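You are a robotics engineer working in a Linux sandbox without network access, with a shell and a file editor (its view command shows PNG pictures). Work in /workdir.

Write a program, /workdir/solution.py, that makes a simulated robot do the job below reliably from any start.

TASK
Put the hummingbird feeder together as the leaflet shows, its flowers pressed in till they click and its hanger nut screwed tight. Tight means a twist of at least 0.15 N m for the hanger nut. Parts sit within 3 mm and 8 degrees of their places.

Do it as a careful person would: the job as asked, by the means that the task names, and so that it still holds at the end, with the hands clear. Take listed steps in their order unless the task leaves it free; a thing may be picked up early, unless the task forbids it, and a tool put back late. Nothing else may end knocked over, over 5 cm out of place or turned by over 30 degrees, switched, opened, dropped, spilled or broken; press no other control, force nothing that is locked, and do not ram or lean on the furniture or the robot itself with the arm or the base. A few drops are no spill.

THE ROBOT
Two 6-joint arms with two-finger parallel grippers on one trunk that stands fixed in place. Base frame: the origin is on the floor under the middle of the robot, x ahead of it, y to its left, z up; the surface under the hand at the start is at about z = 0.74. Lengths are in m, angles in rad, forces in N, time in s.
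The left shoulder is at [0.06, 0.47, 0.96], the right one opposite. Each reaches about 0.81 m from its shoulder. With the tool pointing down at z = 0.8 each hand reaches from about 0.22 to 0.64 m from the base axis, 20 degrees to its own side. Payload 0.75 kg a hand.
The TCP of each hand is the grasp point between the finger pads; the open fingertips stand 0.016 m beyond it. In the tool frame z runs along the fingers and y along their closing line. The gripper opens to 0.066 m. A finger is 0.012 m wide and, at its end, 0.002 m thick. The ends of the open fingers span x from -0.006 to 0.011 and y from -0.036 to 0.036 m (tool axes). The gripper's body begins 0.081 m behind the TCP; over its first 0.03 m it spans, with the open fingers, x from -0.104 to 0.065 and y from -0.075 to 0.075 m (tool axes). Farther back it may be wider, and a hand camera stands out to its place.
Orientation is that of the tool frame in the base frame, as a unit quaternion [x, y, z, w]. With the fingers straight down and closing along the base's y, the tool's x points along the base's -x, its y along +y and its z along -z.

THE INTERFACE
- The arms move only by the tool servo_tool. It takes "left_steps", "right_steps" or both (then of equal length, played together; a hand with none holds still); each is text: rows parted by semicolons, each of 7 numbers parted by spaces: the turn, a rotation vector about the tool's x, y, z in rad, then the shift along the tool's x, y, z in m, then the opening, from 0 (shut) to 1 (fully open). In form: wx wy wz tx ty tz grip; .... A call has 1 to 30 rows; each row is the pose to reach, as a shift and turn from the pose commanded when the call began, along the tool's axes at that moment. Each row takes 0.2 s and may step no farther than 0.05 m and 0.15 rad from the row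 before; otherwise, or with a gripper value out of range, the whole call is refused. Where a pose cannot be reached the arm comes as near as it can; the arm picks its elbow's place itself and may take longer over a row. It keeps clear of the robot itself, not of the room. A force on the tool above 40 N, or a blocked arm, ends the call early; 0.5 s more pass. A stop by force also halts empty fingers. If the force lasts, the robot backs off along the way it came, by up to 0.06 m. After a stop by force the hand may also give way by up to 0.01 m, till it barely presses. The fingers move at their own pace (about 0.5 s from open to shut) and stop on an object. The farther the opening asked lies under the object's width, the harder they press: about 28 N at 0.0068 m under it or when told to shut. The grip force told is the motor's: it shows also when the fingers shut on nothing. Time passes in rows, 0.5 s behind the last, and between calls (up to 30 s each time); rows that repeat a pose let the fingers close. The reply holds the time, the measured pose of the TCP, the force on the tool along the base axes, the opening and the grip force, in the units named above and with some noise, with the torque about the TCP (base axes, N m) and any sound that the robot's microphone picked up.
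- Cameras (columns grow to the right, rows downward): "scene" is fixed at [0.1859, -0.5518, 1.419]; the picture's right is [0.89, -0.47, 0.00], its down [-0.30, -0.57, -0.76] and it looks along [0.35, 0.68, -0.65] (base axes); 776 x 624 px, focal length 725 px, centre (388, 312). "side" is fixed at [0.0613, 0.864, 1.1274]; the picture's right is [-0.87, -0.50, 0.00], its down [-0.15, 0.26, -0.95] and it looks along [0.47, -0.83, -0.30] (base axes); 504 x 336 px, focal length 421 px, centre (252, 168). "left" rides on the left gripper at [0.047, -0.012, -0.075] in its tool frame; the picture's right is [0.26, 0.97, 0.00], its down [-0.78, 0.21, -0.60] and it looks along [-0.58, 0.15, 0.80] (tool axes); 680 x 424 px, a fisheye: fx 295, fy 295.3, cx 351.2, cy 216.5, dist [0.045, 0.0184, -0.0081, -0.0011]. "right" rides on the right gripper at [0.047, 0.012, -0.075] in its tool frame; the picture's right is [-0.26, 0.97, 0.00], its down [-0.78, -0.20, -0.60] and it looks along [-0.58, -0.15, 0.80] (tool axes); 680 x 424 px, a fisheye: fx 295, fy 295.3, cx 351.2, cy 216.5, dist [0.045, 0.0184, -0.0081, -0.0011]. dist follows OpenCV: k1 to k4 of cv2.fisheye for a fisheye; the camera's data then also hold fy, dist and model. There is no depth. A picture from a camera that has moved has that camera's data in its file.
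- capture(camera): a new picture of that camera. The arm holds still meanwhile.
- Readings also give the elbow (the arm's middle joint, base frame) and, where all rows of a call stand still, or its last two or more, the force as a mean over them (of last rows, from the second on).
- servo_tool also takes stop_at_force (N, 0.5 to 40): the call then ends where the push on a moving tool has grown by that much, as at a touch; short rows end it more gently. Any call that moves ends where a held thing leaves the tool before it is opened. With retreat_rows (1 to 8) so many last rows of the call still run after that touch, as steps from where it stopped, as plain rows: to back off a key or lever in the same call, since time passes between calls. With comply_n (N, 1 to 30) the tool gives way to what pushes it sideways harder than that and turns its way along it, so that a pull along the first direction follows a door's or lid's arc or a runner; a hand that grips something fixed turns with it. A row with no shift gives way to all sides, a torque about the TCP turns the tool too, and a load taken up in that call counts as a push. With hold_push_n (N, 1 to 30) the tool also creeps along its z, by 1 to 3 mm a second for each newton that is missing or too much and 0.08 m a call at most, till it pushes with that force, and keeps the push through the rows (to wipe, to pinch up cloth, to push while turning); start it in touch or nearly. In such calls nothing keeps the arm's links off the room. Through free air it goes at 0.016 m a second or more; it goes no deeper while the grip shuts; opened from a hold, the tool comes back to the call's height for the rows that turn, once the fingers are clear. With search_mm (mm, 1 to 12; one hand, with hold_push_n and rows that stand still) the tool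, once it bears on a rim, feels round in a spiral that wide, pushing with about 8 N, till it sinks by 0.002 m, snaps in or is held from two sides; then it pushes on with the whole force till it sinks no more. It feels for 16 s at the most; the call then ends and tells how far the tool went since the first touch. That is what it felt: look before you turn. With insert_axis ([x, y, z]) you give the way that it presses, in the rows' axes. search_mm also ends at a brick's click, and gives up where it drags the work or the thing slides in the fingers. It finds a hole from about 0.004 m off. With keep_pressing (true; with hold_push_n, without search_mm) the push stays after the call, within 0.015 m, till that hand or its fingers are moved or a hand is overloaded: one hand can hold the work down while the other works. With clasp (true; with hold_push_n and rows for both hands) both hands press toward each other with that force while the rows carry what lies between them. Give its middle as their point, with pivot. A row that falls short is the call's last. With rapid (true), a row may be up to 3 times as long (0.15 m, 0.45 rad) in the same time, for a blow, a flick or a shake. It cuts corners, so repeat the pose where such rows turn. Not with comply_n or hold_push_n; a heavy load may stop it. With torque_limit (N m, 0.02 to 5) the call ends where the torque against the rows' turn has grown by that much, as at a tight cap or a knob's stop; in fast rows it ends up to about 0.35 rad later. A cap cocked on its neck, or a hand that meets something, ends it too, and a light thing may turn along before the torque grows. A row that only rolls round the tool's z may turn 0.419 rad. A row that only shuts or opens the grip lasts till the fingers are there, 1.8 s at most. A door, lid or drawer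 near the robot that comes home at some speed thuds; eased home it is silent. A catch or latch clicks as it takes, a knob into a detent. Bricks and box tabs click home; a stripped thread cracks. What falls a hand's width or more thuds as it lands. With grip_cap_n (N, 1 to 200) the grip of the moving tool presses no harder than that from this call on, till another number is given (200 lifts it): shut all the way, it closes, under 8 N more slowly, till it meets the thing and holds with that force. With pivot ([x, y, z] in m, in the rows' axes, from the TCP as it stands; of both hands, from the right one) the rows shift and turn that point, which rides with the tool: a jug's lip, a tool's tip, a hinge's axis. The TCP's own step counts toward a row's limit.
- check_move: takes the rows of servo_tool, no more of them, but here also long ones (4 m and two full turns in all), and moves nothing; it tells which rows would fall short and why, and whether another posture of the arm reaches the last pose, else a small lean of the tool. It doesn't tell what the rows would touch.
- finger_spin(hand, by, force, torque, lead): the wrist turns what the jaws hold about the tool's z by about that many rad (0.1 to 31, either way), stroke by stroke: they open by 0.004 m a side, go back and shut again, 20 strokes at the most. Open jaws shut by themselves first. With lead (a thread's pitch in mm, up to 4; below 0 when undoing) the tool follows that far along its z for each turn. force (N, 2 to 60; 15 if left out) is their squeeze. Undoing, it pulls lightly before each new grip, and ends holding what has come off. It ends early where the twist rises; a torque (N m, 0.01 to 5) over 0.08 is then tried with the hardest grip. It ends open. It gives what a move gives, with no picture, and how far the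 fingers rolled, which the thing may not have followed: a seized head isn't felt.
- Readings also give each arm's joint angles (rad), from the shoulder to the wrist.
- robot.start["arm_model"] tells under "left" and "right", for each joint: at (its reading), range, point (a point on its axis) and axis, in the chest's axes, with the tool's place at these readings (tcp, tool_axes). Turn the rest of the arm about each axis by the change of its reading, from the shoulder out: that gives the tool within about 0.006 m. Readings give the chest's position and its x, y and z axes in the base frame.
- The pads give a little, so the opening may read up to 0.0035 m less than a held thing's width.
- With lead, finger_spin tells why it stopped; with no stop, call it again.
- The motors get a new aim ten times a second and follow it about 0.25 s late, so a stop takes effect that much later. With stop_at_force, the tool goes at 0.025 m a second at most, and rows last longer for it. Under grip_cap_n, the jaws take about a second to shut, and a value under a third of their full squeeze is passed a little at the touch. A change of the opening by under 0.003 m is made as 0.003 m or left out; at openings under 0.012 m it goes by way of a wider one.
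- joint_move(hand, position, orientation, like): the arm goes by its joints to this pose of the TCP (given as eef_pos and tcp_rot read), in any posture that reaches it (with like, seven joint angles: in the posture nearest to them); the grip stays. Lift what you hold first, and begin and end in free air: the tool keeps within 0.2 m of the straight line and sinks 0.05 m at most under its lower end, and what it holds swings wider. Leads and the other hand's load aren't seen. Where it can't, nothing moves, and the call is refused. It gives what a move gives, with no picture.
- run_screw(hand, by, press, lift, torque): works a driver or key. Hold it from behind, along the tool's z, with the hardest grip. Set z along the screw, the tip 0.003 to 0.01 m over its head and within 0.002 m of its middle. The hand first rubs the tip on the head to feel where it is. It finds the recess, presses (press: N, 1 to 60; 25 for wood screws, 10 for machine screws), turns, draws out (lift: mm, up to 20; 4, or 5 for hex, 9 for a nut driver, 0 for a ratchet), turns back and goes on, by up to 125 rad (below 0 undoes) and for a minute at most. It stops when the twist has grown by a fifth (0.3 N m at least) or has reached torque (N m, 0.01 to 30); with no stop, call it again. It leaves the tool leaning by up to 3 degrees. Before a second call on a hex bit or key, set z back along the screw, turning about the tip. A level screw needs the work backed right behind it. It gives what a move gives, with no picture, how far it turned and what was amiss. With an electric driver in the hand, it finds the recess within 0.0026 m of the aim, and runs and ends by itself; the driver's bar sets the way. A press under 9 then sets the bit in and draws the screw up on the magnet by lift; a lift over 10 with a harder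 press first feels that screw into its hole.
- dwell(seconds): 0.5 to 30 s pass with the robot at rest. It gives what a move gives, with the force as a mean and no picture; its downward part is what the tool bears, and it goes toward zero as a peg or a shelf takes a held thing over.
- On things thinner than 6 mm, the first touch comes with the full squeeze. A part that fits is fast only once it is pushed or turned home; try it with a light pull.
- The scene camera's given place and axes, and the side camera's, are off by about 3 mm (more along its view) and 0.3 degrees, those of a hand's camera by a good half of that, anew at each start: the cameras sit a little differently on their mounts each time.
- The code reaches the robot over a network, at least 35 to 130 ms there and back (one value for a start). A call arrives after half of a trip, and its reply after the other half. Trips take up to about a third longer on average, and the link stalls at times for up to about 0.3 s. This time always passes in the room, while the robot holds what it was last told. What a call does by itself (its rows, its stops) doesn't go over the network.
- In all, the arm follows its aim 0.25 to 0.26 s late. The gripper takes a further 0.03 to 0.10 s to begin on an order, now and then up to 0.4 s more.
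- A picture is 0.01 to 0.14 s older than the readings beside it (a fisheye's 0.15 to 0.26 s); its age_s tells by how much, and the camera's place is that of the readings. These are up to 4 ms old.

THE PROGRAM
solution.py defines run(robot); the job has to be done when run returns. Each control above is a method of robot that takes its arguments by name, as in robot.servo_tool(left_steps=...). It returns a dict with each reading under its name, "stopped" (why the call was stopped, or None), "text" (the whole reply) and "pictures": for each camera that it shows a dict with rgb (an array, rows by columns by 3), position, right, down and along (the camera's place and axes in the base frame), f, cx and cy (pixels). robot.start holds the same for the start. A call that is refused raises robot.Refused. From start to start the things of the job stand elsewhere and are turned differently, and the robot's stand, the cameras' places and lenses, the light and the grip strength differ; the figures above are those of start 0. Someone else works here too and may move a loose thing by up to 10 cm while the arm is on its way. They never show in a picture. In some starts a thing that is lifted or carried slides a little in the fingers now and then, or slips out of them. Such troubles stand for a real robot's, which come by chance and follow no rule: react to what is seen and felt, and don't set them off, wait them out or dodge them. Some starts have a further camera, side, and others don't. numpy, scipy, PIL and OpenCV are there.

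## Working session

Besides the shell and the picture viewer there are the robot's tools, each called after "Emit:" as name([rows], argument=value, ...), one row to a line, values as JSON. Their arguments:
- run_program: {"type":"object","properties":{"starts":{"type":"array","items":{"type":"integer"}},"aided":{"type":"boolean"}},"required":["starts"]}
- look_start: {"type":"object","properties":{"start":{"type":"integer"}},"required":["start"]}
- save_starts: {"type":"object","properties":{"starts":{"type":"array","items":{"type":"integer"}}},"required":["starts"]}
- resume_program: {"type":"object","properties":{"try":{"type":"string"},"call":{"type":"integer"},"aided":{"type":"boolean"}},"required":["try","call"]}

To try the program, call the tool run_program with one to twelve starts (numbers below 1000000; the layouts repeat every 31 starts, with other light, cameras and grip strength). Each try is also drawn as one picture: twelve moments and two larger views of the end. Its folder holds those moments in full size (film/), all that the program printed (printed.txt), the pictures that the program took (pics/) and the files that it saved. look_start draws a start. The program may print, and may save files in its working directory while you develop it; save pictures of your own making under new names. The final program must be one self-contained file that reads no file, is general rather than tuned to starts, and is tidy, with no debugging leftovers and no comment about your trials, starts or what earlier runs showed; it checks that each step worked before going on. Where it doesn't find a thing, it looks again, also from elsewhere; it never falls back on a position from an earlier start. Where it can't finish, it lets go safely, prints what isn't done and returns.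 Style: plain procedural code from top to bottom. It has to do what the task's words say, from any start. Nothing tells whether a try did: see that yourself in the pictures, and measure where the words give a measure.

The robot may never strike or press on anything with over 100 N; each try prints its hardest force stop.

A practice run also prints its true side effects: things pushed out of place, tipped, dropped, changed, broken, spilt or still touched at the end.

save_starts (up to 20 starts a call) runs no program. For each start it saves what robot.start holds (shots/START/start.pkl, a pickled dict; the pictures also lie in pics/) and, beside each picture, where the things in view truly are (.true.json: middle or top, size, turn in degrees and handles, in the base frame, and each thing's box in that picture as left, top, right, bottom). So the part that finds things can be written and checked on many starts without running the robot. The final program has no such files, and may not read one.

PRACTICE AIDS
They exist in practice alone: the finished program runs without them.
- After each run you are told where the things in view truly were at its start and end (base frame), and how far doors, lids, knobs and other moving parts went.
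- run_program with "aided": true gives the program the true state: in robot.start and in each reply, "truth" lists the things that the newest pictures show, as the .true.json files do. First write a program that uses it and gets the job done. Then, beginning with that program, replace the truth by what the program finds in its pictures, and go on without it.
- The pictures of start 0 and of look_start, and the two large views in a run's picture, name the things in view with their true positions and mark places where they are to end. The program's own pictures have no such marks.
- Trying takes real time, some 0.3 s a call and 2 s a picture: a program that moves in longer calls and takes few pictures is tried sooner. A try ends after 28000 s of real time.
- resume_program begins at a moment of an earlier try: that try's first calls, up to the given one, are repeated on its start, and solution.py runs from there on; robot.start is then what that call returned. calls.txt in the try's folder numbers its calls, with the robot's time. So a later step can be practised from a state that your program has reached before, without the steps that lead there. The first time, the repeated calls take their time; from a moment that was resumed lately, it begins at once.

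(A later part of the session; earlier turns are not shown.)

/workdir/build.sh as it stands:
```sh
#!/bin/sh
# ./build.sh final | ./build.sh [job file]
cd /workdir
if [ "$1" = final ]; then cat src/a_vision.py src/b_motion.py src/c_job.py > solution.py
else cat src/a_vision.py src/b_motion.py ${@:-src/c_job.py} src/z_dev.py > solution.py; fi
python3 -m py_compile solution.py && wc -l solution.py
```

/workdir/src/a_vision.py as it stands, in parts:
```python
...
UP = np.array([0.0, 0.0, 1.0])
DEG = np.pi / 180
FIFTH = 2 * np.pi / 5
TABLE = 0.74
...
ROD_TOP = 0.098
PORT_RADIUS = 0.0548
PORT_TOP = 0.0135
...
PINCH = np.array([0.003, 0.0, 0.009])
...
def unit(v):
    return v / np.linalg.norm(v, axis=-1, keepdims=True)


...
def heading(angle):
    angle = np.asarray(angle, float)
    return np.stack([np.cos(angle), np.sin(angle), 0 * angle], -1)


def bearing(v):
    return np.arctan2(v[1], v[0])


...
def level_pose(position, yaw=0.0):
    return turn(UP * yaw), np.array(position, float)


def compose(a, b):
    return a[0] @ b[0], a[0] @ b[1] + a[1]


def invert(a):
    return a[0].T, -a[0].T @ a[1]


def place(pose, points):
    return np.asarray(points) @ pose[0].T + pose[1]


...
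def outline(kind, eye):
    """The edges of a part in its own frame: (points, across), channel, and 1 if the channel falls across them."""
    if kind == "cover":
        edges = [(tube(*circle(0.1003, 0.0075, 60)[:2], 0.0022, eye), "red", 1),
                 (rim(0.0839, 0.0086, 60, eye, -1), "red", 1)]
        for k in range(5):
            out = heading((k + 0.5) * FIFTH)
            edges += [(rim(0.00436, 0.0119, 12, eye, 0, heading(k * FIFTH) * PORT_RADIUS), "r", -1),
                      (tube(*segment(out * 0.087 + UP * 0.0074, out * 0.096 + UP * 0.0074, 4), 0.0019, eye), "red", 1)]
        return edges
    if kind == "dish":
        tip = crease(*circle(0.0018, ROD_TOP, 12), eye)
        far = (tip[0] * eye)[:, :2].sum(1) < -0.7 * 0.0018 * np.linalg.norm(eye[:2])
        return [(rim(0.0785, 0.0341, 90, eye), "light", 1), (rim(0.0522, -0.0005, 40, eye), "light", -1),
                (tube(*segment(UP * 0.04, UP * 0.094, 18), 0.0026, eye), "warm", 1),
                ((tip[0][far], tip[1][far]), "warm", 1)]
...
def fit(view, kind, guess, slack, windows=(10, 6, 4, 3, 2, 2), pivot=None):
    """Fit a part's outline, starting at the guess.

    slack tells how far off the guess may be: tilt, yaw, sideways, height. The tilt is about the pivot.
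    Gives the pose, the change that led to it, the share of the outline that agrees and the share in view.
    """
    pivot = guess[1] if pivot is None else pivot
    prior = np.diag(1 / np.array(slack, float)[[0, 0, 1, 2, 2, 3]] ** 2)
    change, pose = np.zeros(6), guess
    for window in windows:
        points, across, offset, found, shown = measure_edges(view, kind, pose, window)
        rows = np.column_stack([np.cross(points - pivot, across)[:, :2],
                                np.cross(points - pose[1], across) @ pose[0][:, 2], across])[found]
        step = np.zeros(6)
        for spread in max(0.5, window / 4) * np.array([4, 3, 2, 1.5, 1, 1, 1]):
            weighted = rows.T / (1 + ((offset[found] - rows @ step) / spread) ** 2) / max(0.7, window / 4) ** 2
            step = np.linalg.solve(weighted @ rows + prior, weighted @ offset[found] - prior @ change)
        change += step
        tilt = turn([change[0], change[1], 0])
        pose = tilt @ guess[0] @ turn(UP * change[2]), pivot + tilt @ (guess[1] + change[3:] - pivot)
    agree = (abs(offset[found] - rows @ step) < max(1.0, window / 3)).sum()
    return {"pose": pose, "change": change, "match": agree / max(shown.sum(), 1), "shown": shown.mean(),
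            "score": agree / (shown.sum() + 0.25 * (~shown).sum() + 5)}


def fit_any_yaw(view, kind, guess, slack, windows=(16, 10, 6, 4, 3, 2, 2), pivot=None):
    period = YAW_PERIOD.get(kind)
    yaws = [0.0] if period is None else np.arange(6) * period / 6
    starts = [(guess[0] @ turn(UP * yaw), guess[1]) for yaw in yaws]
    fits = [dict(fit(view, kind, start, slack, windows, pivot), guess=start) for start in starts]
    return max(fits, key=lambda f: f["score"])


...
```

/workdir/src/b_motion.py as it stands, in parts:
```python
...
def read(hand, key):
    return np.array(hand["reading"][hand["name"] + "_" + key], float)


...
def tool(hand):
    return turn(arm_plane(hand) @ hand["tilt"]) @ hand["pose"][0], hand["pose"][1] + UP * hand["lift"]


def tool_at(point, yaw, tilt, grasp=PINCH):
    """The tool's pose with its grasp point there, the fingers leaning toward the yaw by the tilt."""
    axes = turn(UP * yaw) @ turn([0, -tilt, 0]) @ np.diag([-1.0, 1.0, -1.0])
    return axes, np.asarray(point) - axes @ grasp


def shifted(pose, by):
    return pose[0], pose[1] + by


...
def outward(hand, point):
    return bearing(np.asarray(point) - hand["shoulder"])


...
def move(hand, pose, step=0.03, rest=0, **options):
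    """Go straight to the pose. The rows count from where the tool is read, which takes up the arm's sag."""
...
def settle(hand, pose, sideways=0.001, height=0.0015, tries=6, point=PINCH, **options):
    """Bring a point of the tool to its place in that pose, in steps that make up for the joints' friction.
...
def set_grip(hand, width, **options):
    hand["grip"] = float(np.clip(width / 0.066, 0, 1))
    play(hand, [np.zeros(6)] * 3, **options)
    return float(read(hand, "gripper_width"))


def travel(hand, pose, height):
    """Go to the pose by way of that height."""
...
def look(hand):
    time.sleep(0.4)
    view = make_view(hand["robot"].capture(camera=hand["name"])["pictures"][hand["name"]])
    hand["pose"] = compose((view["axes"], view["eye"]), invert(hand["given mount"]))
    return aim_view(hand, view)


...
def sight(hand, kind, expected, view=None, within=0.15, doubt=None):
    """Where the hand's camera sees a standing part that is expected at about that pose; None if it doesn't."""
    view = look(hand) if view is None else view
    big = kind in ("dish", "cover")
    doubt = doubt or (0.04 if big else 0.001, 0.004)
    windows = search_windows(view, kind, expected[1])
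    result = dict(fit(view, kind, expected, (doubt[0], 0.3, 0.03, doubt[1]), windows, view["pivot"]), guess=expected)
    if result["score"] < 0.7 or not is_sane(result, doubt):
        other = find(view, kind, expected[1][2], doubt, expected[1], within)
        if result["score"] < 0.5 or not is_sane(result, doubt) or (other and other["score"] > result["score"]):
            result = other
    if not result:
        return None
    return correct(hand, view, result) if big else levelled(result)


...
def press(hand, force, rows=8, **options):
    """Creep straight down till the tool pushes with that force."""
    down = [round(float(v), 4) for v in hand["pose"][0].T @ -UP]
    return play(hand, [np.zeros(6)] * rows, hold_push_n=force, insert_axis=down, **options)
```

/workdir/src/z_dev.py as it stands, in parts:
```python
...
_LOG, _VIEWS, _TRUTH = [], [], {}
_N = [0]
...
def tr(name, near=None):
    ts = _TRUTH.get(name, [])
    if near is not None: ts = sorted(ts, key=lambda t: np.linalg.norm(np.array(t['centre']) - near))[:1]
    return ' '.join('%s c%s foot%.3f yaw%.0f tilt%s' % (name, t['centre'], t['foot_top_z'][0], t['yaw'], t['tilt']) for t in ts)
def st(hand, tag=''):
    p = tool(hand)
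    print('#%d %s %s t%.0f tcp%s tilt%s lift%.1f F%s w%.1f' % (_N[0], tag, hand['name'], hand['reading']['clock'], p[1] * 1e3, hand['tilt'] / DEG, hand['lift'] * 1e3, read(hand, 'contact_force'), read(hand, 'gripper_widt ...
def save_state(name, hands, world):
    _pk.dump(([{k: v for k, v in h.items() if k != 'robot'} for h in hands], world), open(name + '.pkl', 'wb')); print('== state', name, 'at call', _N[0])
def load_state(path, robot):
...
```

View /workdir/view/g.png

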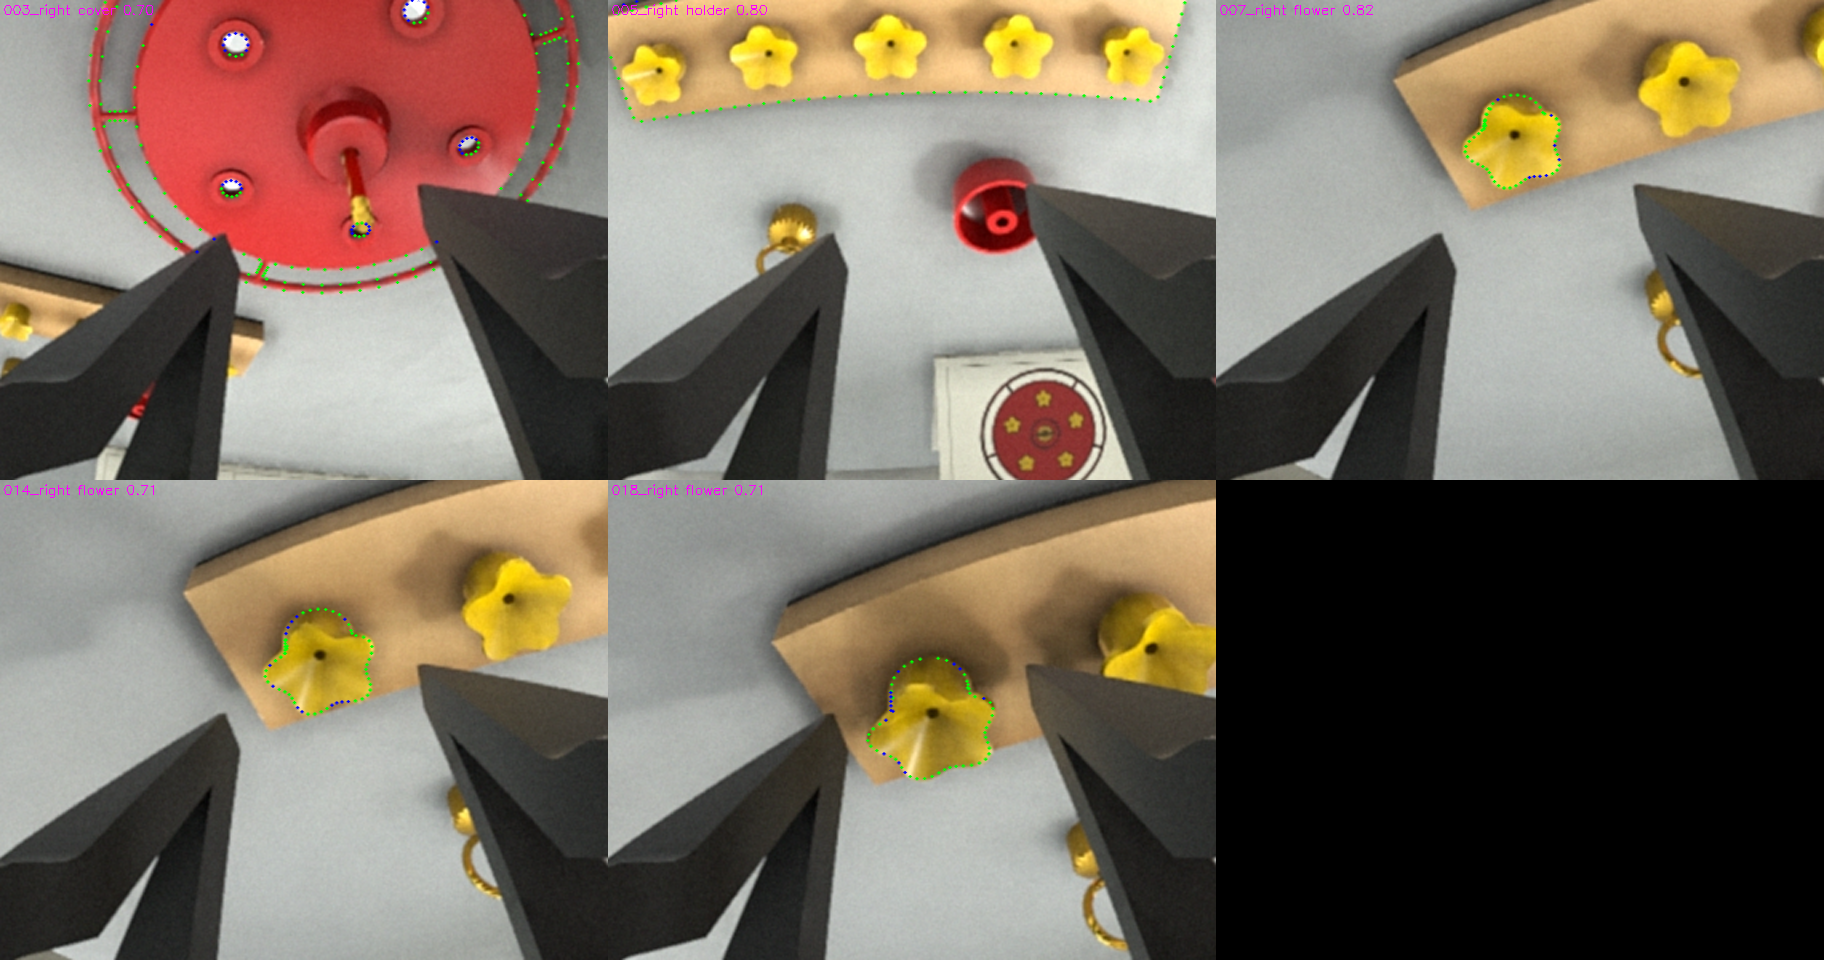

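```bash
cd /workdir && python3 - <<'E'
s=open('src/a_vision.py').read()
s=s.replace('return {"pose": pose, "change": change,','return {"pose": pose, "guess": guess, "change": change,')
s=s.replace('fits = [dict(fit(view, kind, start, slack, windows, pivot), guess=start) for start in starts]','fits = [fit(view, kind, start, slack, windows, pivot) for start in starts]')
s=s.replace('PORT_RADIUS), "r", -1)','PORT_RADIUS), "red", -1)')
open('src/a_vision.py','w').write(s)
s=open('src/b_motion.py').read()
s=s.replace('result = dict(fit(view, kind, expected, (doubt[0], 0.3, 0.03, doubt[1]), windows, view["pivot"]), guess=expected)','result = fit(view, kind, expected, (doubt[0], 0.3, 0.03, doubt[1]), windows, view["pivot"])')
open('src/b_motion.py','w').write(s)
E
./build.sh exp/e6.py
```

```text
678 solution.py
```

Emit:
resume_program(try="007_start0", call=102, aided=true)

```text
start 0: the program ran to its end; ended at 145 s after 28 calls; force stops 0; side effects: hb flower is still touched; picture: runs/010_start0/film.png
truly, at the start (base frame, m): feeder dish middle [0.535, 0.095, 0.789], turned -121.0 degrees; feeder cover middle [0.42, 0.371, 0.755], turned -109.0 degrees; ant moat cup middle [0.571, -0.108, 0.754], turned -122.0 degrees; flower port middle [0.483, -0.061, 0.761], turned -92.0 degrees; flower port middle [0.481, -0.108, 0.761], turned -92.0 degrees; flower port middle [0.479, -0.155, 0.761], turned -92.0 degrees; flower port middle [0.477, -0.202, 0.761], turned -92.0 degrees; flower port middle [0.475, -0.249, 0.761], turned -92.0 degrees; hanger nut middle [0.583, -0.219, 0.766], turned -119.0 degrees; flower holder middle [0.479, -0.155, 0.749], turned -92.0 degrees
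truly, at the end (base frame, m): feeder dish middle [0.286, -0.058, 0.789], turned -132.0 degrees; feeder cover middle [0.286, -0.058, 0.782], turned -93.0 degrees; ant moat cup middle [0.571, -0.108, 0.754], turned -122.0 degrees; flower port middle [0.482, -0.063, 0.761], turned -93.0 degrees; flower port middle [0.479, -0.11, 0.761], turned -93.0 degrees; flower port middle [0.477, -0.157, 0.761], turned -93.0 degrees; flower port middle [0.474, -0.204, 0.761], turned -93.0 degrees; flower port middle [0.266, -0.107, 0.811], turned -53.0 degrees; hanger nut middle [0.583, -0.219, 0.766], turned -119.0 degrees; flower holder middle [0.477, -0.157, 0.749], turned -93.0 degrees
cover [287.5 -62.2 767. ] 34.489320639059706 feeder cover c[0.286, -0.058, 0.782] foot0.767 yaw-93 tilt0
#3  right t117 tcp[267.8 -88.3 887.4] tilt[-0.2 -1.2  0. ] lift3.9 F[-1.8 -6.7 -0.4] w42.1
holder [ 478.8 -158.   742.6] 89.0383067699187 flower holder c[0.479, -0.155, 0.749] foot0.740 yaw-92 tilt0
#5  right t120 tcp[ 484.  -148.1  887.8] tilt[-0.2 -1.2  0. ] lift3.9 F[-8.4 -7.4 -0.8] w42.1
strain 0.14074196978130676
flower [ 475.2 -252.7  752.1] 107.34984509670609 0.8 flower port c[0.475, -0.249, 0.761] foot0.749 yaw-92 tilt0
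#7  right t122 tcp[ 478.7 -249.2  822. ] tilt[-0.2 -1.2  0. ] lift3.9 F[ 8.8  6.1 -3.4] w42.1
#13 settled right t129 tcp[ 474.4 -253.2  804. ] tilt[-0.2 -1.2  0. ] lift3.9 F[-7.2 -4.2  1.1] w42.1
flower [ 474.6 -252.9  753.2] 105.85195750138809 0.7014925373134329 flower port c[0.475, -0.249, 0.761] foot0.749 yaw-92 tilt0
#14  right t129 tcp[ 475.1 -253.5  804.2] tilt[-0.2 -1.2  0. ] lift3.9 F[-7.2 -4.2  1.1] w42.1
#18 settled right t134 tcp[ 475.3 -253.8  783.8] tilt[-0.2 -1.2  0. ] lift3.9 F[ 0.7 -1.1  3.2] w42.1
flower [ 475.4 -253.5  752.3] 105.7872761441813 0.7611940298507462 flower port c[0.475, -0.249, 0.761] foot0.749 yaw-92 tilt0
#19  right t134 tcp[ 476.  -254.1  783.7] tilt[-0.2 -1.2  0. ] lift3.9 F[ 0.7 -1.1  3.2] w42.1
in tool [ 8.8  0.7 30.2]
#20 shut right t135 tcp[ 474.9 -253.5  783.5] tilt[-0.2 -1.2  0. ] lift3.9 F[1.4 0.3 4.1] w23.0
flower port c[0.475, -0.249, 0.761] foot0.749 yaw-91 tilt1
#22 lifted right t138 tcp[ 468.1 -257.5  809.4] tilt[-0.2 -1.2  0. ] lift3.9 F[-0.4 -0.2 -6. ] w23.0
held [ 468.  -257.8  778. ] [ 1.7  0.2  1.7 -0.3  0.5 -0.2] 0.6567164179104478 flower port c[0.468, -0.254, 0.787] foot0.775 yaw-91 tilt2
cover [288.2 -62.3 767. ] 34.278937725628346 feeder cover c[0.286, -0.058, 0.782] foot0.767 yaw-93 tilt0
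#28  right t144 tcp[ 268.6 -112.5  831. ] tilt[-0.1 -1.3  0. ] lift2.7 F[0.1 1.3 2. ] w23.0
held [ 266.7 -112.2  801.8] [-0.2 -3.5] [ 1.6 -1.8  1.3 -1.4 -0.5  2.2] 0.8058608058608059 flower port c[0.266, -0.107, 0.811] foot0.798 yaw-53 tilt2
== state s4 at call 28
```

```bash
cd /workdir && python3 tools/ov.py 010 view/g.png 2 2.6 170,60,510,300 $(grep -c . /dev/null; python3 -c "
import pickle;print(*[int(v['tag'][:3]) for v in pickle.load(open('runs/010_start0/fits.pkl','rb'))][-4:])")
```

```text
(no output)
```

View /workdir/view/g.png

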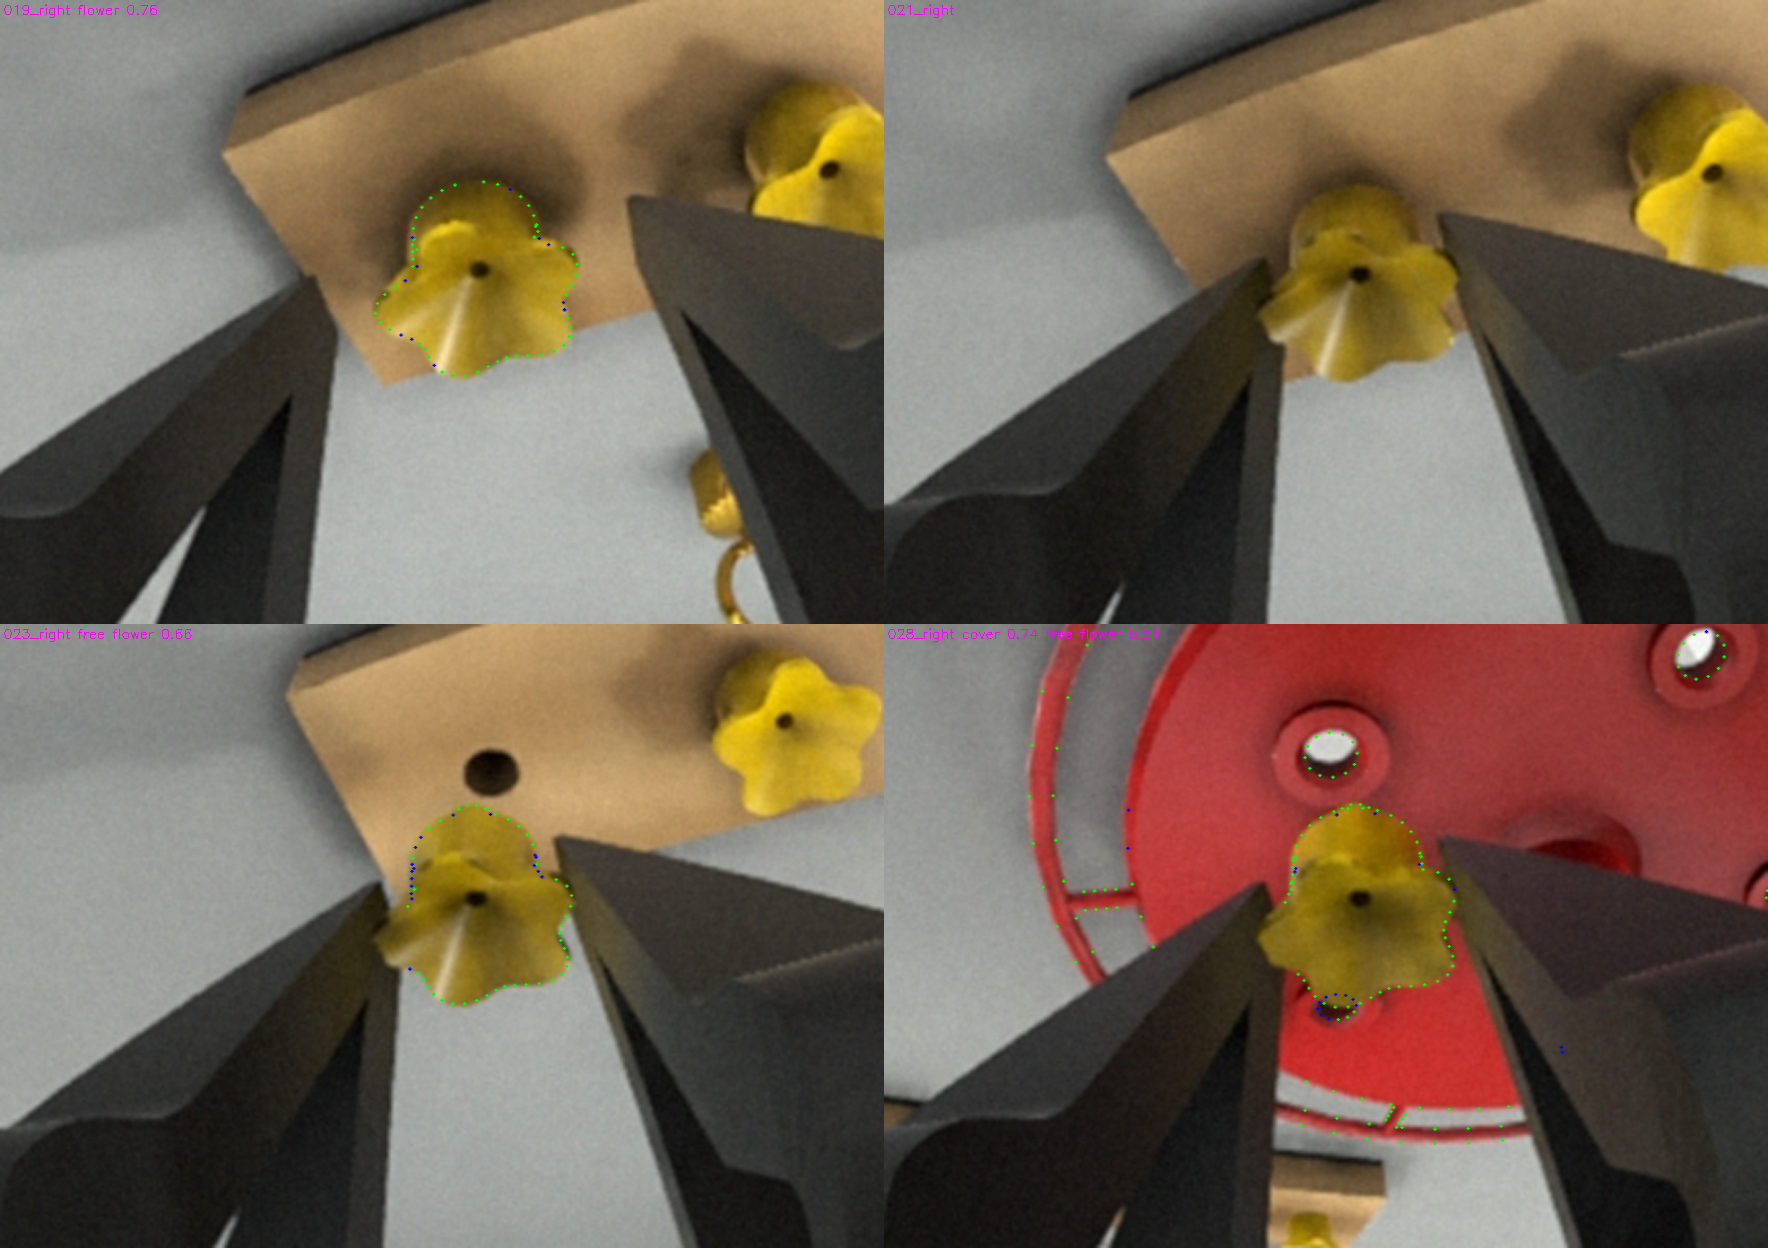

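```bash
cd /workdir && tail -1 runs/010_start0/calls.txt && cat > exp/e7.py <<'E'
def run(robot):
    hands, world = load_state('/workdir/runs/010_start0/s4.pkl', robot); left, right = hands
    cover, held, k = world['cover'], world['held'], world['k']
    held = held[0], held[1] + unit(held[1] - right['mount'][1]) * 0.003
    port = place(cover, heading(k * FIFTH) * PORT_RADIUS + UP * PORT_TOP)
    yaw = bearing(compose(tool(right), held)[0][:, 0])
    def fl(p): return compose(level_pose(p, yaw), invert(held))
    def rel(tag):
        c = compose(tool(right), held); robot.capture(camera='right')
        t = sorted(_TRUTH['flower port'], key=lambda t: t['centre'][0])[0]; tc = _TRUTH['feeder cover'][0]
        tp = np.array(tc['centre']) + heading((tc['yaw'] - 18) * DEG) * PORT_RADIUS
        print(_N[0], tag, 't', right['reading']['clock'], (c[1] - port) * 1e3, 'tilt', c[0][:2, 2] / DEG, 'F', read(right, 'contact_force'), 'true', (t['centre'] - tp)[:2] * 1e3, t['foot_top_z'], t['tilt'], t['yaw'], tr('feeder cover')[13:])
    settle(right, fl(port + UP * 0.008), 0.001, 0.002, 5, held[1]); rel('hover')
    settle(right, fl(port + UP * 0.002), 0.001, 0.002, 5, held[1]); rel('hover')
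    for f in (3, 3, 6, 10, 15, 20, 25):
        press(right, f, 8); rel('pressed %d' % f)
        if 'click' in right['reading']['text']: break
    set_grip(right, 0.04); rel('open')
    move(right, shifted(tool(right), UP * 0.04), 0.01); rel('up')
    save_state('s5', hands, world)
E
./build.sh exp/e7.py
```

```text
130 144.6 s capture
655 solution.py
```

Emit:
resume_program(try="010_start0", call=130, aided=true)

```text
start 0: the program ran to its end; ended at 168 s after 25 calls; force stops 0; side effects: none; picture: runs/011_start0/film.png
truly, at the start (base frame, m): feeder dish middle [0.535, 0.095, 0.789], turned -121.0 degrees; feeder cover middle [0.42, 0.371, 0.755], turned -109.0 degrees; ant moat cup middle [0.571, -0.108, 0.754], turned -122.0 degrees; flower port middle [0.483, -0.061, 0.761], turned -92.0 degrees; flower port middle [0.481, -0.108, 0.761], turned -92.0 degrees; flower port middle [0.479, -0.155, 0.761], turned -92.0 degrees; flower port middle [0.477, -0.202, 0.761], turned -92.0 degrees; flower port middle [0.475, -0.249, 0.761], turned -92.0 degrees; hanger nut middle [0.583, -0.219, 0.766], turned -119.0 degrees; flower holder middle [0.479, -0.155, 0.749], turned -92.0 degrees
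truly, at the end (base frame, m): feeder dish middle [0.288, -0.054, 0.789], turned -131.0 degrees; feeder cover middle [0.287, -0.055, 0.782], turned -92.0 degrees; ant moat cup middle [0.571, -0.108, 0.754], turned -122.0 degrees; flower port middle [0.482, -0.063, 0.761], turned -93.0 degrees; flower port middle [0.479, -0.11, 0.761], turned -93.0 degrees; flower port middle [0.477, -0.157, 0.761], turned -93.0 degrees; flower port middle [0.474, -0.204, 0.761], turned -93.0 degrees; flower port middle [0.269, -0.105, 0.784], turned -52.0 degrees; hanger nut middle [0.583, -0.219, 0.766], turned -119.0 degrees; flower holder middle [0.477, -0.157, 0.749], turned -93.0 degrees
3 hover t 146.5 [ 0.5 -0.2  7.7] tilt [0.1 0.2] F [-3.3 -6.7  1.2] true [1.6 1.2] [0.787, 0.812] 3 -53.0 c[0.286, -0.058, 0.782] foot0.767 yaw-93 tilt0
7 hover t 149.5 [-0.2  0.4  2.7] tilt [0.  0.1] F [1.4 1.9 1.5] true [0.6 1.2] [0.782, 0.807] 2 -53.0 c[0.286, -0.058, 0.782] foot0.767 yaw-93 tilt0
9 pressed 3 t 151.8 [ 0.3  1.2 -6.7] tilt [-0.1 -0.2] F [-0.4 -0.2  8.4] true [0.6 1.2] [0.773, 0.798] 2 -53.0 c[0.287, -0.057, 0.782] foot0.767 yaw-93 tilt0
11 pressed 3 t 154.0 [ 0.3  1.2 -6.8] tilt [-0.1 -0.2] F [ 0.  -0.1  6.6] true [0.6 1.2] [0.773, 0.798] 2 -53.0 c[0.287, -0.057, 0.782] foot0.767 yaw-93 tilt0
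13 pressed 6 t 156.2 [ 0.5  1.4 -6.9] tilt [-0.2 -0.2] F [-0.9 -3.1  8.9] true [0.6 1.2] [0.773, 0.798] 2 -53.0 c[0.287, -0.057, 0.782] foot0.767 yaw-93 tilt0
15 pressed 10 t 158.5 [ 1.   2.  -6.9] tilt [-0.3 -0.4] F [ 0.1 -2.4 11.1] true [0.6 1.2] [0.773, 0.798] 2 -53.0 c[0.287, -0.056, 0.782] foot0.767 yaw-93 tilt0
   [16 servo_tool] heard: snap
17 pressed 15 t 160.7 [ 1.7  2.8 -7.7] tilt [-0.5 -0.6] F [-2.  -4.4 15.5] true [0.6 1.2] [0.772, 0.797] 1 -53.0 c[0.288, -0.055, 0.782] foot0.767 yaw-93 tilt0
19 pressed 20 t 163.0 [ 2.4  4.3 -7.9] tilt [-0.7 -0.9] F [-2.7 -6.  21.8] true [0.7 0.5] [0.772, 0.796] 1 -53.0 c[0.288, -0.053, 0.782] foot0.767 yaw-92 tilt0
21 pressed 25 t 165.2 [ 4.2  6.6 -8. ] tilt [-1.2 -1.5] F [-4.9 -8.6 29.1] true [-0.3  0.5] [0.772, 0.796] 1 -53.0 c[0.29, -0.051, 0.782] foot0.767 yaw-92 tilt0
23 open t 166.7 [  3.4   5.6 -15.4] tilt [-0.8 -1.2] F [-0.8 -3.  18.5] true [0.6 0.2] [0.772, 0.796] 0 -53.0 c[0.29, -0.05, 0.782] foot0.767 yaw-93 tilt0
25 up t 168.3 [-3.4 -7.3  2.3] tilt [0.6 1.5] F [-0.3 -0.2 -5.1] true [0.7 1.5] [0.772, 0.796] 0 -52.0 c[0.287, -0.055, 0.782] foot0.767 yaw-92 tilt0
== state s5 at call 25
```

```bash
cd /workdir
python3 - <<'E'
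import cv2,glob
fs=sorted(glob.glob('/workdir/runs/005_start0/pics/*left.png'))
a=cv2.imread('/workdir/runs/005_start0/pics/016_left.png')[270:424,260:500]
a=cv2.resize(cv2.rotate(a,cv2.ROTATE_180),None,fx=5,fy=5,interpolation=cv2.INTER_LANCZOS4)
cv2.imwrite('/workdir/view/g.png',a)
E
```

```text
(no output)
```

View /workdir/view/g.png

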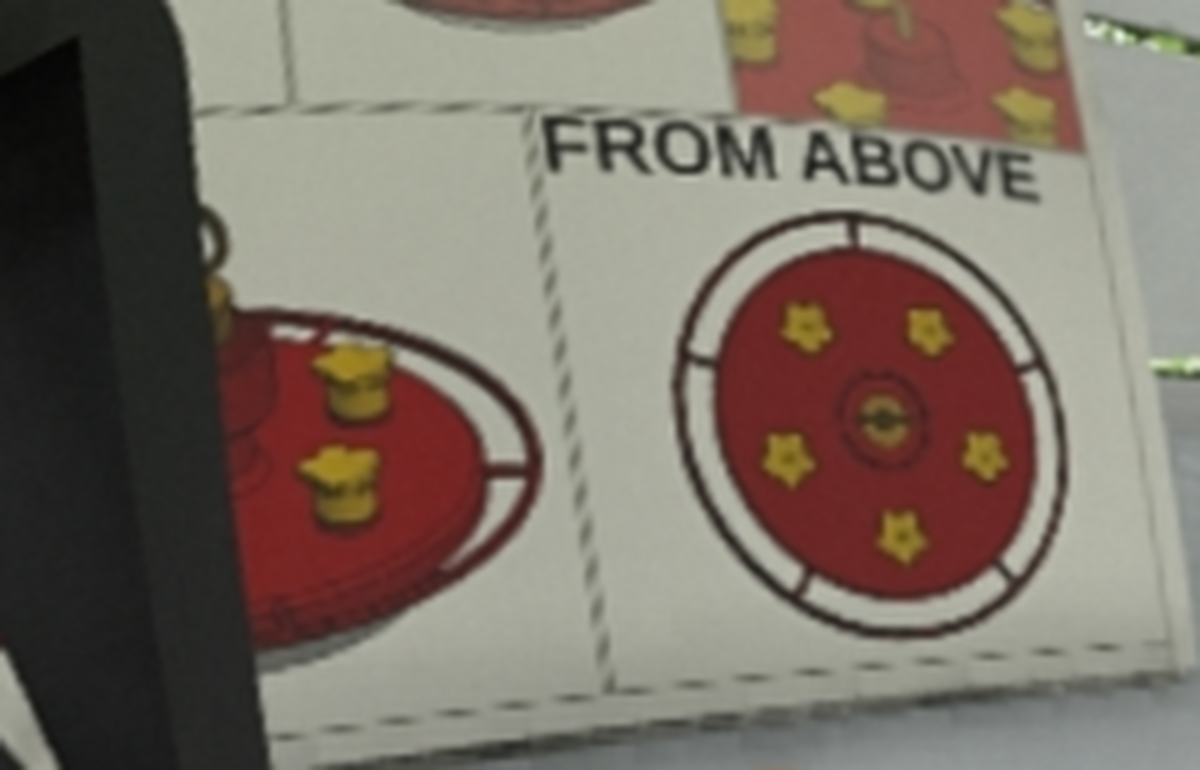

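```bash
cd /workdir && cat > /tmp/a.py <<'E'
import json,glob,numpy as np
S={'r':np.array([.06,-.47,.96]),'l':np.array([.06,.47,.96])}
def need(p,s,lim=0.592):
    for t in range(0,80):
        a=np.radians(t); h=np.hypot(*(p-s)[:2])-0.209*np.sin(a); z=p[2]+0.209*np.cos(a)-s[2]
        if np.hypot(h,z)<lim: return t
    return 99
for s in range(31):
    T=[t for f in glob.glob(f'/workdir/shots/{s}/pics/*.true.json') for t in json.load(open(f))['things']]
    th={t['name']:t for t in T}
    c=np.array(th['ant moat cup']['centre']); n=np.array(th['hanger nut']['centre']); h=th['flower holder']; d=np.array(th['feeder dish']['centre'])
    F=[np.array(t['centre']) for t in T if t['name']=='flower port']
    c[2]=.76;n[2]=.75;d[2]=.815
    print(s,'cup',c[:2],need(c,S['r']),need(c,S['l']),'nut',n[:2],need(n,S['r']),'fl',max(need(f,S['r']) for f in F),'holder',h['centre'][:2],h['yaw'],'dish',need(d,S['l']), 'leaf',th.get('feeder leaflet',{}).get('centre',[0,0])[:2])
E
python3 /tmp/a.py
```

```text
0 cup [ 0.571 -0.108] 10 66 nut [ 0.583 -0.219] 0 fl 0 holder [0.479, -0.155] -92.0 dish 5 leaf [0, 0]
1 cup [ 0.635 -0.069] 32 99 nut [ 0.596 -0.224] 0 fl 0 holder [0.376, -0.176] -63.0 dish 0 leaf [0, 0]
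2 cup [ 0.626 -0.114] 22 99 nut [ 0.489 -0.12 ] 0 fl 0 holder [0.373, -0.17] -61.0 dish 0 leaf [0, 0]
3 cup [ 0.565 -0.151] 2 99 nut [ 0.609 -0.22 ] 4 fl 0 holder [0.481, -0.197] -88.0 dish 7 leaf [0, 0]
4 cup [ 0.462 -0.105] 0 32 nut [ 0.669 -0.201] 21 fl 0 holder [0.36, -0.093] -96.0 dish 7 leaf [0, 0]
5 cup [ 0.597 -0.022] 32 42 nut [ 0.637 -0.205] 12 fl 0 holder [0.389, -0.124] -76.0 dish 0 leaf [0, 0]
6 cup [ 0.58  -0.104] 13 71 nut [ 0.57  -0.176] 0 fl 0 holder [0.47, -0.191] -77.0 dish 9 leaf [0, 0]
7 cup [ 0.603 -0.114] 16 99 nut [ 0.587 -0.2  ] 1 fl 0 holder [0.356, -0.119] -90.0 dish 0 leaf [0, 0]
8 cup [ 0.569 -0.058] 18 44 nut [ 0.525 -0.138] 0 fl 0 holder [0.383, -0.151] -89.0 dish 0 leaf [0, 0]
9 cup [ 0.609 -0.116] 18 99 nut [ 0.655 -0.216] 16 fl 2 holder [0.5, -0.173] -98.0 dish 0 leaf [0, 0]
10 cup [ 0.515 -0.06 ] 6 31 nut [ 0.49  -0.127] 0 fl 0 holder [0.403, -0.185] -77.0 dish 0 leaf [0, 0]
11 cup [ 0.504 -0.073] 2 32 nut [ 0.591 -0.209] 0 fl 0 holder [0.411, -0.158] -85.0 dish 0 leaf [0, 0]
12 cup [ 0.635 -0.087] 29 99 nut [ 0.579 -0.24 ] 0 fl 0 holder [0.472, -0.145] -81.0 dish 8 leaf [0, 0]
13 cup [ 0.519 -0.12 ] 0 50 nut [ 0.577 -0.228] 0 fl 0 holder [0.39, -0.196] -70.0 dish 0 leaf [0, 0]
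14 cup [ 0.543 -0.115] 3 56 nut [ 0.554 -0.236] 0 fl 0 holder [0.442, -0.182] -84.0 dish 2 leaf [0, 0]
15 cup [ 0.579 -0.085] 16 57 nut [ 0.582 -0.212] 0 fl 0 holder [0.446, -0.177] -71.0 dish 0 leaf [0, 0]
16 cup [ 0.598 -0.096] 18 99 nut [ 0.647 -0.201] 15 fl 1 holder [0.497, -0.144] -80.0 dish 0 leaf [0, 0]
17 cup [ 0.59  -0.104] 15 99 nut [ 0.547 -0.216] 0 fl 0 holder [0.448, -0.173] -108.0 dish 5 leaf [0, 0]
18 cup [ 0.581 -0.11 ] 12 99 nut [ 0.561 -0.189] 0 fl 0 holder [0.378, -0.118] -88.0 dish 9 leaf [0, 0]
19 cup [ 0.64  -0.123] 24 99 nut [ 0.578 -0.203] 0 fl 0 holder [0.378, -0.176] -119.0 dish 9 leaf [0, 0]
20 cup [ 0.531 -0.158] 0 99 nut [ 0.623 -0.192] 10 fl 0 holder [0.437, -0.128] -86.0 dish 0 leaf [0, 0]
21 cup [ 0.605 -0.048] 28 52 nut [ 0.573 -0.23 ] 0 fl 0 holder [0.479, -0.19] -83.0 dish 0 leaf [0, 0]
22 cup [ 0.589 -0.129] 11 99 nut [ 0.58  -0.247] 0 fl 0 holder [0.51, -0.196] -87.0 dish 0 leaf [0, 0]
23 cup [ 0.536 -0.071] 9 39 nut [ 0.533 -0.247] 0 fl 0 holder [0.381, -0.157] -83.0 dish 0 leaf [0.743, -0.025]
24 cup [ 0.528 -0.1  ] 2 46 nut [ 0.54  -0.231] 0 fl 0 holder [0.419, -0.129] -74.0 dish 0 leaf [0, 0]
25 cup [ 0.578 -0.14 ] 7 99 nut [ 0.545 -0.239] 0 fl 0 holder [0.361, -0.13] -115.0 dish 0 leaf [0, 0]
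26 cup [ 0.572 -0.141] 5 99 nut [ 0.665 -0.194] 21 fl 0 holder [0.468, -0.149] -76.0 dish 0 leaf [0, 0]
27 cup [ 0.606 -0.079] 23 71 nut [ 0.49  -0.186] 0 fl 0 holder [0.368, -0.158] -123.0 dish 0 leaf [0, 0]
28 cup [ 0.585 -0.079] 18 57 nut [ 0.625 -0.163] 15 fl 0 holder [0.417, -0.116] -110.0 dish 0 leaf [0, 0]
29 cup [ 0.613 -0.059] 28 61 nut [ 0.602 -0.212] 3 fl 0 holder [0.483, -0.18] -90.0 dish 0 leaf [0, 0]
30 cup [ 0.575 -0.097] 13 61 nut [ 0.638 -0.177] 16 fl 0 holder [0.42, -0.204] -82.0 dish 4 leaf [0, 0]
```

```bash
cd /workdir && tail -1 runs/011_start0/calls.txt && cat > exp/e8.py <<'E'
def run(robot):
    hands, world = load_state('/workdir/runs/011_start0/s5.pkl', robot); left, right = hands
    cover = world['cover']
    def at(p): return axes, p - axes @ PINCH
    right['grip'] = 1.0
    cup = level_pose(world['cup'][1] * [1, 1, 0] + UP * TABLE)
    tilt = 20 * DEG
    axes = tool_at(cup[1], outward(right, cup[1]), tilt)[0]
    travel(right, at(cup[1] + UP * 0.09), 0.89)
    for h in (0.04, 0.0):
        cup = sight(right, 'cup', cup); print('cup', cup[1] * 1e3, tr('ant moat cup')); st(right)
        settle(right, at(cup[1] + UP * (0.017 + h)), 0.0015, 0.002); st(right, 'settled')
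    cup = sight(right, 'cup', cup); print('cup', cup[1] * 1e3, tr('ant moat cup'))
    set_grip(right, 0.0); st(right, 'shut')
    held = compose(invert(tool(right)), cup); print('held', held[1] * 1e3)
    move(right, shifted(tool(right), UP * 0.125), 0.015); st(right, 'lifted')
    rod = cover[1] + UP * (TABLE + ROD_TOP - cover[1][2])
    axes = tool_at(rod, outward(right, rod) - 0.5, tilt)[0]
    move(right, at(rod + UP * 0.05)); settle(right, at(rod + UP * 0.035), 0.003, 0.004)
    v = look(right); cover = sight(right, 'cover', cover, v); print('cover', cover[1] * 1e3, tr('feeder cover')); st(right)
    r = fit(v, 'cup', compose(tool(right), held), (0.05, 0.3, 0.003, 0.003)); print('held', r['pose'][1] * 1e3, r['pose'][0][:2, 2] / DEG, r['change'] * [57, 57, 57, 1e3, 1e3, 1e3], r['score'], tr('ant moat cup'))
    held = compose(invert(tool(right)), r['pose']); yaw = bearing(r['pose'][0][:, 0])
    rod = cover[1] + UP * (TABLE + ROD_TOP - cover[1][2])
    def fl(p): return compose(level_pose(p, yaw), invert(held))
    def rel(tag, pic=True):
        c = compose(tool(right), held)
        if pic: robot.capture(camera='right')
        print(_N[0], tag, 't', right['reading']['clock'], (c[1] - rod) * 1e3, 'tilt', c[0][:2, 2] / DEG, 'F', read(right, 'contact_force'), tr('ant moat cup')[13:], tr('feeder dish')[12:])
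    world.update(cover=cover, held=held, yaw=yaw, rod=rod); save_state('s6', hands, world)
    for o in ((0.008, 0, 0), (0, 0.004, 0), (-0.003, 0, 0), (0, 0, 0)):
        o = o + (np.array(_TRUTH['feeder dish'][0]['centre']) - [0.288, -0.054, 0.789]) * [1, 1, 0] if 'feeder dish' in _TRUTH else np.array(o)
        settle(right, fl(rod + o + UP * 0.004), 0.001, 0.002, 5, held[1]); rel('hover %s' % (o * 1e3))
        press(right, 3, 8); rel('  pressed')
        if np.linalg.norm(o) > 0.0025 and _N[0] < 50: move(right, fl(rod + o + UP * 0.02), 0.01)
        else: break
    press(right, 3, 24); rel('  pressed')
    set_grip(right, 0.066); rel('open')
    move(right, shifted(tool(right), UP * 0.07), 0.01); rel('up')
    save_state('s7', hands, world)
E
./build.sh exp/e8.py
```

```text
155 168.3 s capture
674 solution.py
```

Emit:
resume_program(try="011_start0", call=155, aided=true)

```text
start 0: the program ran to its end; ended at 228 s after 52 calls; force stops 0; side effects: none; picture: runs/012_start0/film.png
truly, at the start (base frame, m): feeder dish middle [0.535, 0.095, 0.789], turned -121.0 degrees; feeder cover middle [0.42, 0.371, 0.755], turned -109.0 degrees; ant moat cup middle [0.571, -0.108, 0.754], turned -122.0 degrees; flower port middle [0.483, -0.061, 0.761], turned -92.0 degrees; flower port middle [0.481, -0.108, 0.761], turned -92.0 degrees; flower port middle [0.479, -0.155, 0.761], turned -92.0 degrees; flower port middle [0.477, -0.202, 0.761], turned -92.0 degrees; flower port middle [0.475, -0.249, 0.761], turned -92.0 degrees; hanger nut middle [0.583, -0.219, 0.766], turned -119.0 degrees; flower holder middle [0.479, -0.155, 0.749], turned -92.0 degrees
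truly, at the end (base frame, m): feeder dish middle [0.282, -0.064, 0.789], turned -131.0 degrees; feeder cover middle [0.281, -0.065, 0.782], turned -92.0 degrees; ant moat cup middle [0.309, 0.014, 0.792], turned 88.0 degrees; flower port middle [0.482, -0.063, 0.761], turned -93.0 degrees; flower port middle [0.479, -0.11, 0.761], turned -93.0 degrees; flower port middle [0.477, -0.157, 0.761], turned -93.0 degrees; flower port middle [0.474, -0.204, 0.761], turned -93.0 degrees; flower port middle [0.263, -0.116, 0.784], turned -52.0 degrees; hanger nut middle [0.583, -0.219, 0.766], turned -119.0 degrees; flower holder middle [0.477, -0.157, 0.749], turned -93.0 degrees
0.108, 0.754] foot0.740 yaw-122 tilt0
#10 shut right t181 tcp[ 574.4 -111.6  767.9] tilt[-0.1 -1.3  0. ] lift2.7 F[4.7 3.2 5.1] w46.8
held [10.5  0.5 25. ]
#11 lifted right t184 tcp[ 567.8 -116.4  868.3] tilt[-0.1 -1.3  0. ] lift2.7 F[ 0.1  0.9 -4.4] w46.8
cover [289.9 -60.2 767. ] feeder cover c[0.287, -0.055, 0.782] foot0.767 yaw-92 tilt0
#15  right t189 tcp[288.  -64.  885.5] tilt[-0.1 -1.3  0. ] lift4.1 F[ 0.8 -1.7  3.2] w46.8
held [288.2 -64.2 858.3] [0.3 0.1] [ 0.1 -0.1  0.   1.5  0.1 -0.1] 0.5974683544303797 ant moat cup c[0.285, -0.059, 0.871] foot0.857 yaw-125 tilt0
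== state s6 at call 15
18 hover [8. 0. 0.] t 192.2 [8.3 0.2 2.8] tilt [-0.2  0.1] F [-3.6 -7.5  0.9] c[0.295, -0.055, 0.854] foot0.839 yaw-125 tilt1 c[0.288, -0.054, 0.789] foot0.740 yaw-131 tilt0
20   pressed t 194.5 [10.9  3.9  0.9] tilt [-0.6 -0.7] F [-2.9 -5.7  5.8] c[0.297, -0.051, 0.852] foot0.837 yaw-124 tilt1 c[0.288, -0.054, 0.789] foot0.740 yaw-131 tilt0
26 hover [0. 4. 0.] t 199.6 [-0.7  4.   5.3] tilt [-0.1  0.1] F [ 1.3  5.6 -2.3] c[0.286, -0.051, 0.856] foot0.842 yaw-125 tilt1 c[0.288, -0.054, 0.789] foot0.740 yaw-131 tilt0
28   pressed t 201.8 [1.7 7.5 1.1] tilt [-0.9 -1.1] F [-0.5 -0.4  7.4] c[0.288, -0.048, 0.852] foot0.837 yaw-124 tilt1 c[0.288, -0.054, 0.789] foot0.740 yaw-131 tilt0
34 hover [-6. -3.  0.] t 206.7 [-6.9 -3.1  5.3] tilt [-0.2 -0.1] F [ 0.   0.6 -1.5] c[0.28, -0.058, 0.856] foot0.842 yaw-125 tilt1 c[0.285, -0.057, 0.789] foot0.740 yaw-131 tilt0
36   pressed t 209.0 [-3.7  3.1  0.9] tilt [-0.9 -1.3] F [ 0.  -1.   6.8] c[0.282, -0.052, 0.852] foot0.837 yaw-125 tilt2 c[0.285, -0.057, 0.789] foot0.740 yaw-131 tilt0
43 hover [-3. -3.  0.] t 215.0 [-2.3 -2.2  5.9] tilt [-0.2 -0.5] F [1.7 4.5 0.6] c[0.284, -0.057, 0.857] foot0.843 yaw-125 tilt1 c[0.285, -0.057, 0.789] foot0.740 yaw-131 tilt0
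45   pressed t 217.2 [-1.2 -0.8 -7.5] tilt [-0.5 -0.7] F [0.7 2.2 2.8] c[0.285, -0.056, 0.844] foot0.829 yaw-125 tilt1 c[0.285, -0.057, 0.789] foot0.740 yaw-131 tilt0
48   pressed t 223.8 [-2.5 -0.7  1.1] tilt [ 0.  -0.4] F [0.3 1.6 7.5] c[0.284, -0.056, 0.852] foot0.838 yaw-125 tilt1 c[0.282, -0.064, 0.789] foot0.740 yaw-131 tilt0
50 open t 225.7 [-2.4 -0.6  1.2] tilt [ 0.  -0.4] F [-0.4  1.  -0.5] c[0.309, 0.014, 0.792] foot0.773 yaw88 tilt172 c[0.282, -0.064, 0.789] foot0.740 yaw-131 tilt0
52 up t 227.7 [-5.8 -8.  52.9] tilt [1.1 1.9] F [-0.5 -0.1 -4. ] c[0.309, 0.014, 0.792] foot0.773 yaw88 tilt172 c[0.282, -0.064, 0.789] foot0.740 yaw-131 tilt0
== state s7 at call 52
```

```bash
cd /workdir && head -12 runs/012_start0/printed.txt | cut -c1-200; python3 tools/ov.py 012 view/g.png 3 1.2 100,0,600,340 $(python3 -c "
import pickle;print(*[int(v['tag'][:3]) for v in pickle.load(open('runs/012_start0/fits.pkl','rb'))][1:4])") $(python3 -c "
import pickle;print(*[i for i,(k,a,e) in enumerate(pickle.load(open('runs/012_start0/log.pkl','rb'))) if k=='capture'][-4:-1])")
```

```text
cup [ 573.1 -111.6  739.4] ant moat cup c[0.571, -0.108, 0.754] foot0.740 yaw-122 tilt0
#4  right t174 tcp[582.7 -99.5 845.9] tilt[-0.1 -1.3  0. ] lift2.7 F[0.3 1.6 3.6] w65.9
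#5 settled right t176 tcp[ 573.2 -111.5  804.2] tilt[-0.1 -1.3  0. ] lift2.7 F[5.4 4.1 1.5] w65.9
cup [ 573.2 -111.4  740.1] ant moat cup c[0.571, -0.108, 0.754] foot0.740 yaw-122 tilt0
#6  right t176 tcp[ 573.4 -111.8  804. ] tilt[-0.1 -1.3  0. ] lift2.7 F[5.4 4.1 1.5] w65.9
#8 settled right t179 tcp[ 573.4 -112.1  768.3] tilt[-0.1 -1.3  0. ] lift2.7 F[-0.2  0.1  3.2] w65.9
cup [ 573.3 -111.9  740.8] ant moat cup c[0.571, -0.108, 0.754] foot0.740 yaw-122 tilt0
#10 shut right t181 tcp[ 574.4 -111.6  767.9] tilt[-0.1 -1.3  0. ] lift2.7 F[4.7 3.2 5.1] w46.8
held [10.5  0.5 25. ]
#11 lifted right t184 tcp[ 567.8 -116.4  868.3] tilt[-0.1 -1.3  0. ] lift2.7 F[ 0.1  0.9 -4.4] w46.8
cover [289.9 -60.2 767. ] feeder cover c[0.287, -0.055, 0.782] foot0.767 yaw-92 tilt0
#15  right t189 tcp[288.  -64.  885.5] tilt[-0.1 -1.3  0. ] lift4.1 F[ 0.8 -1.7  3.2] w46.8
```

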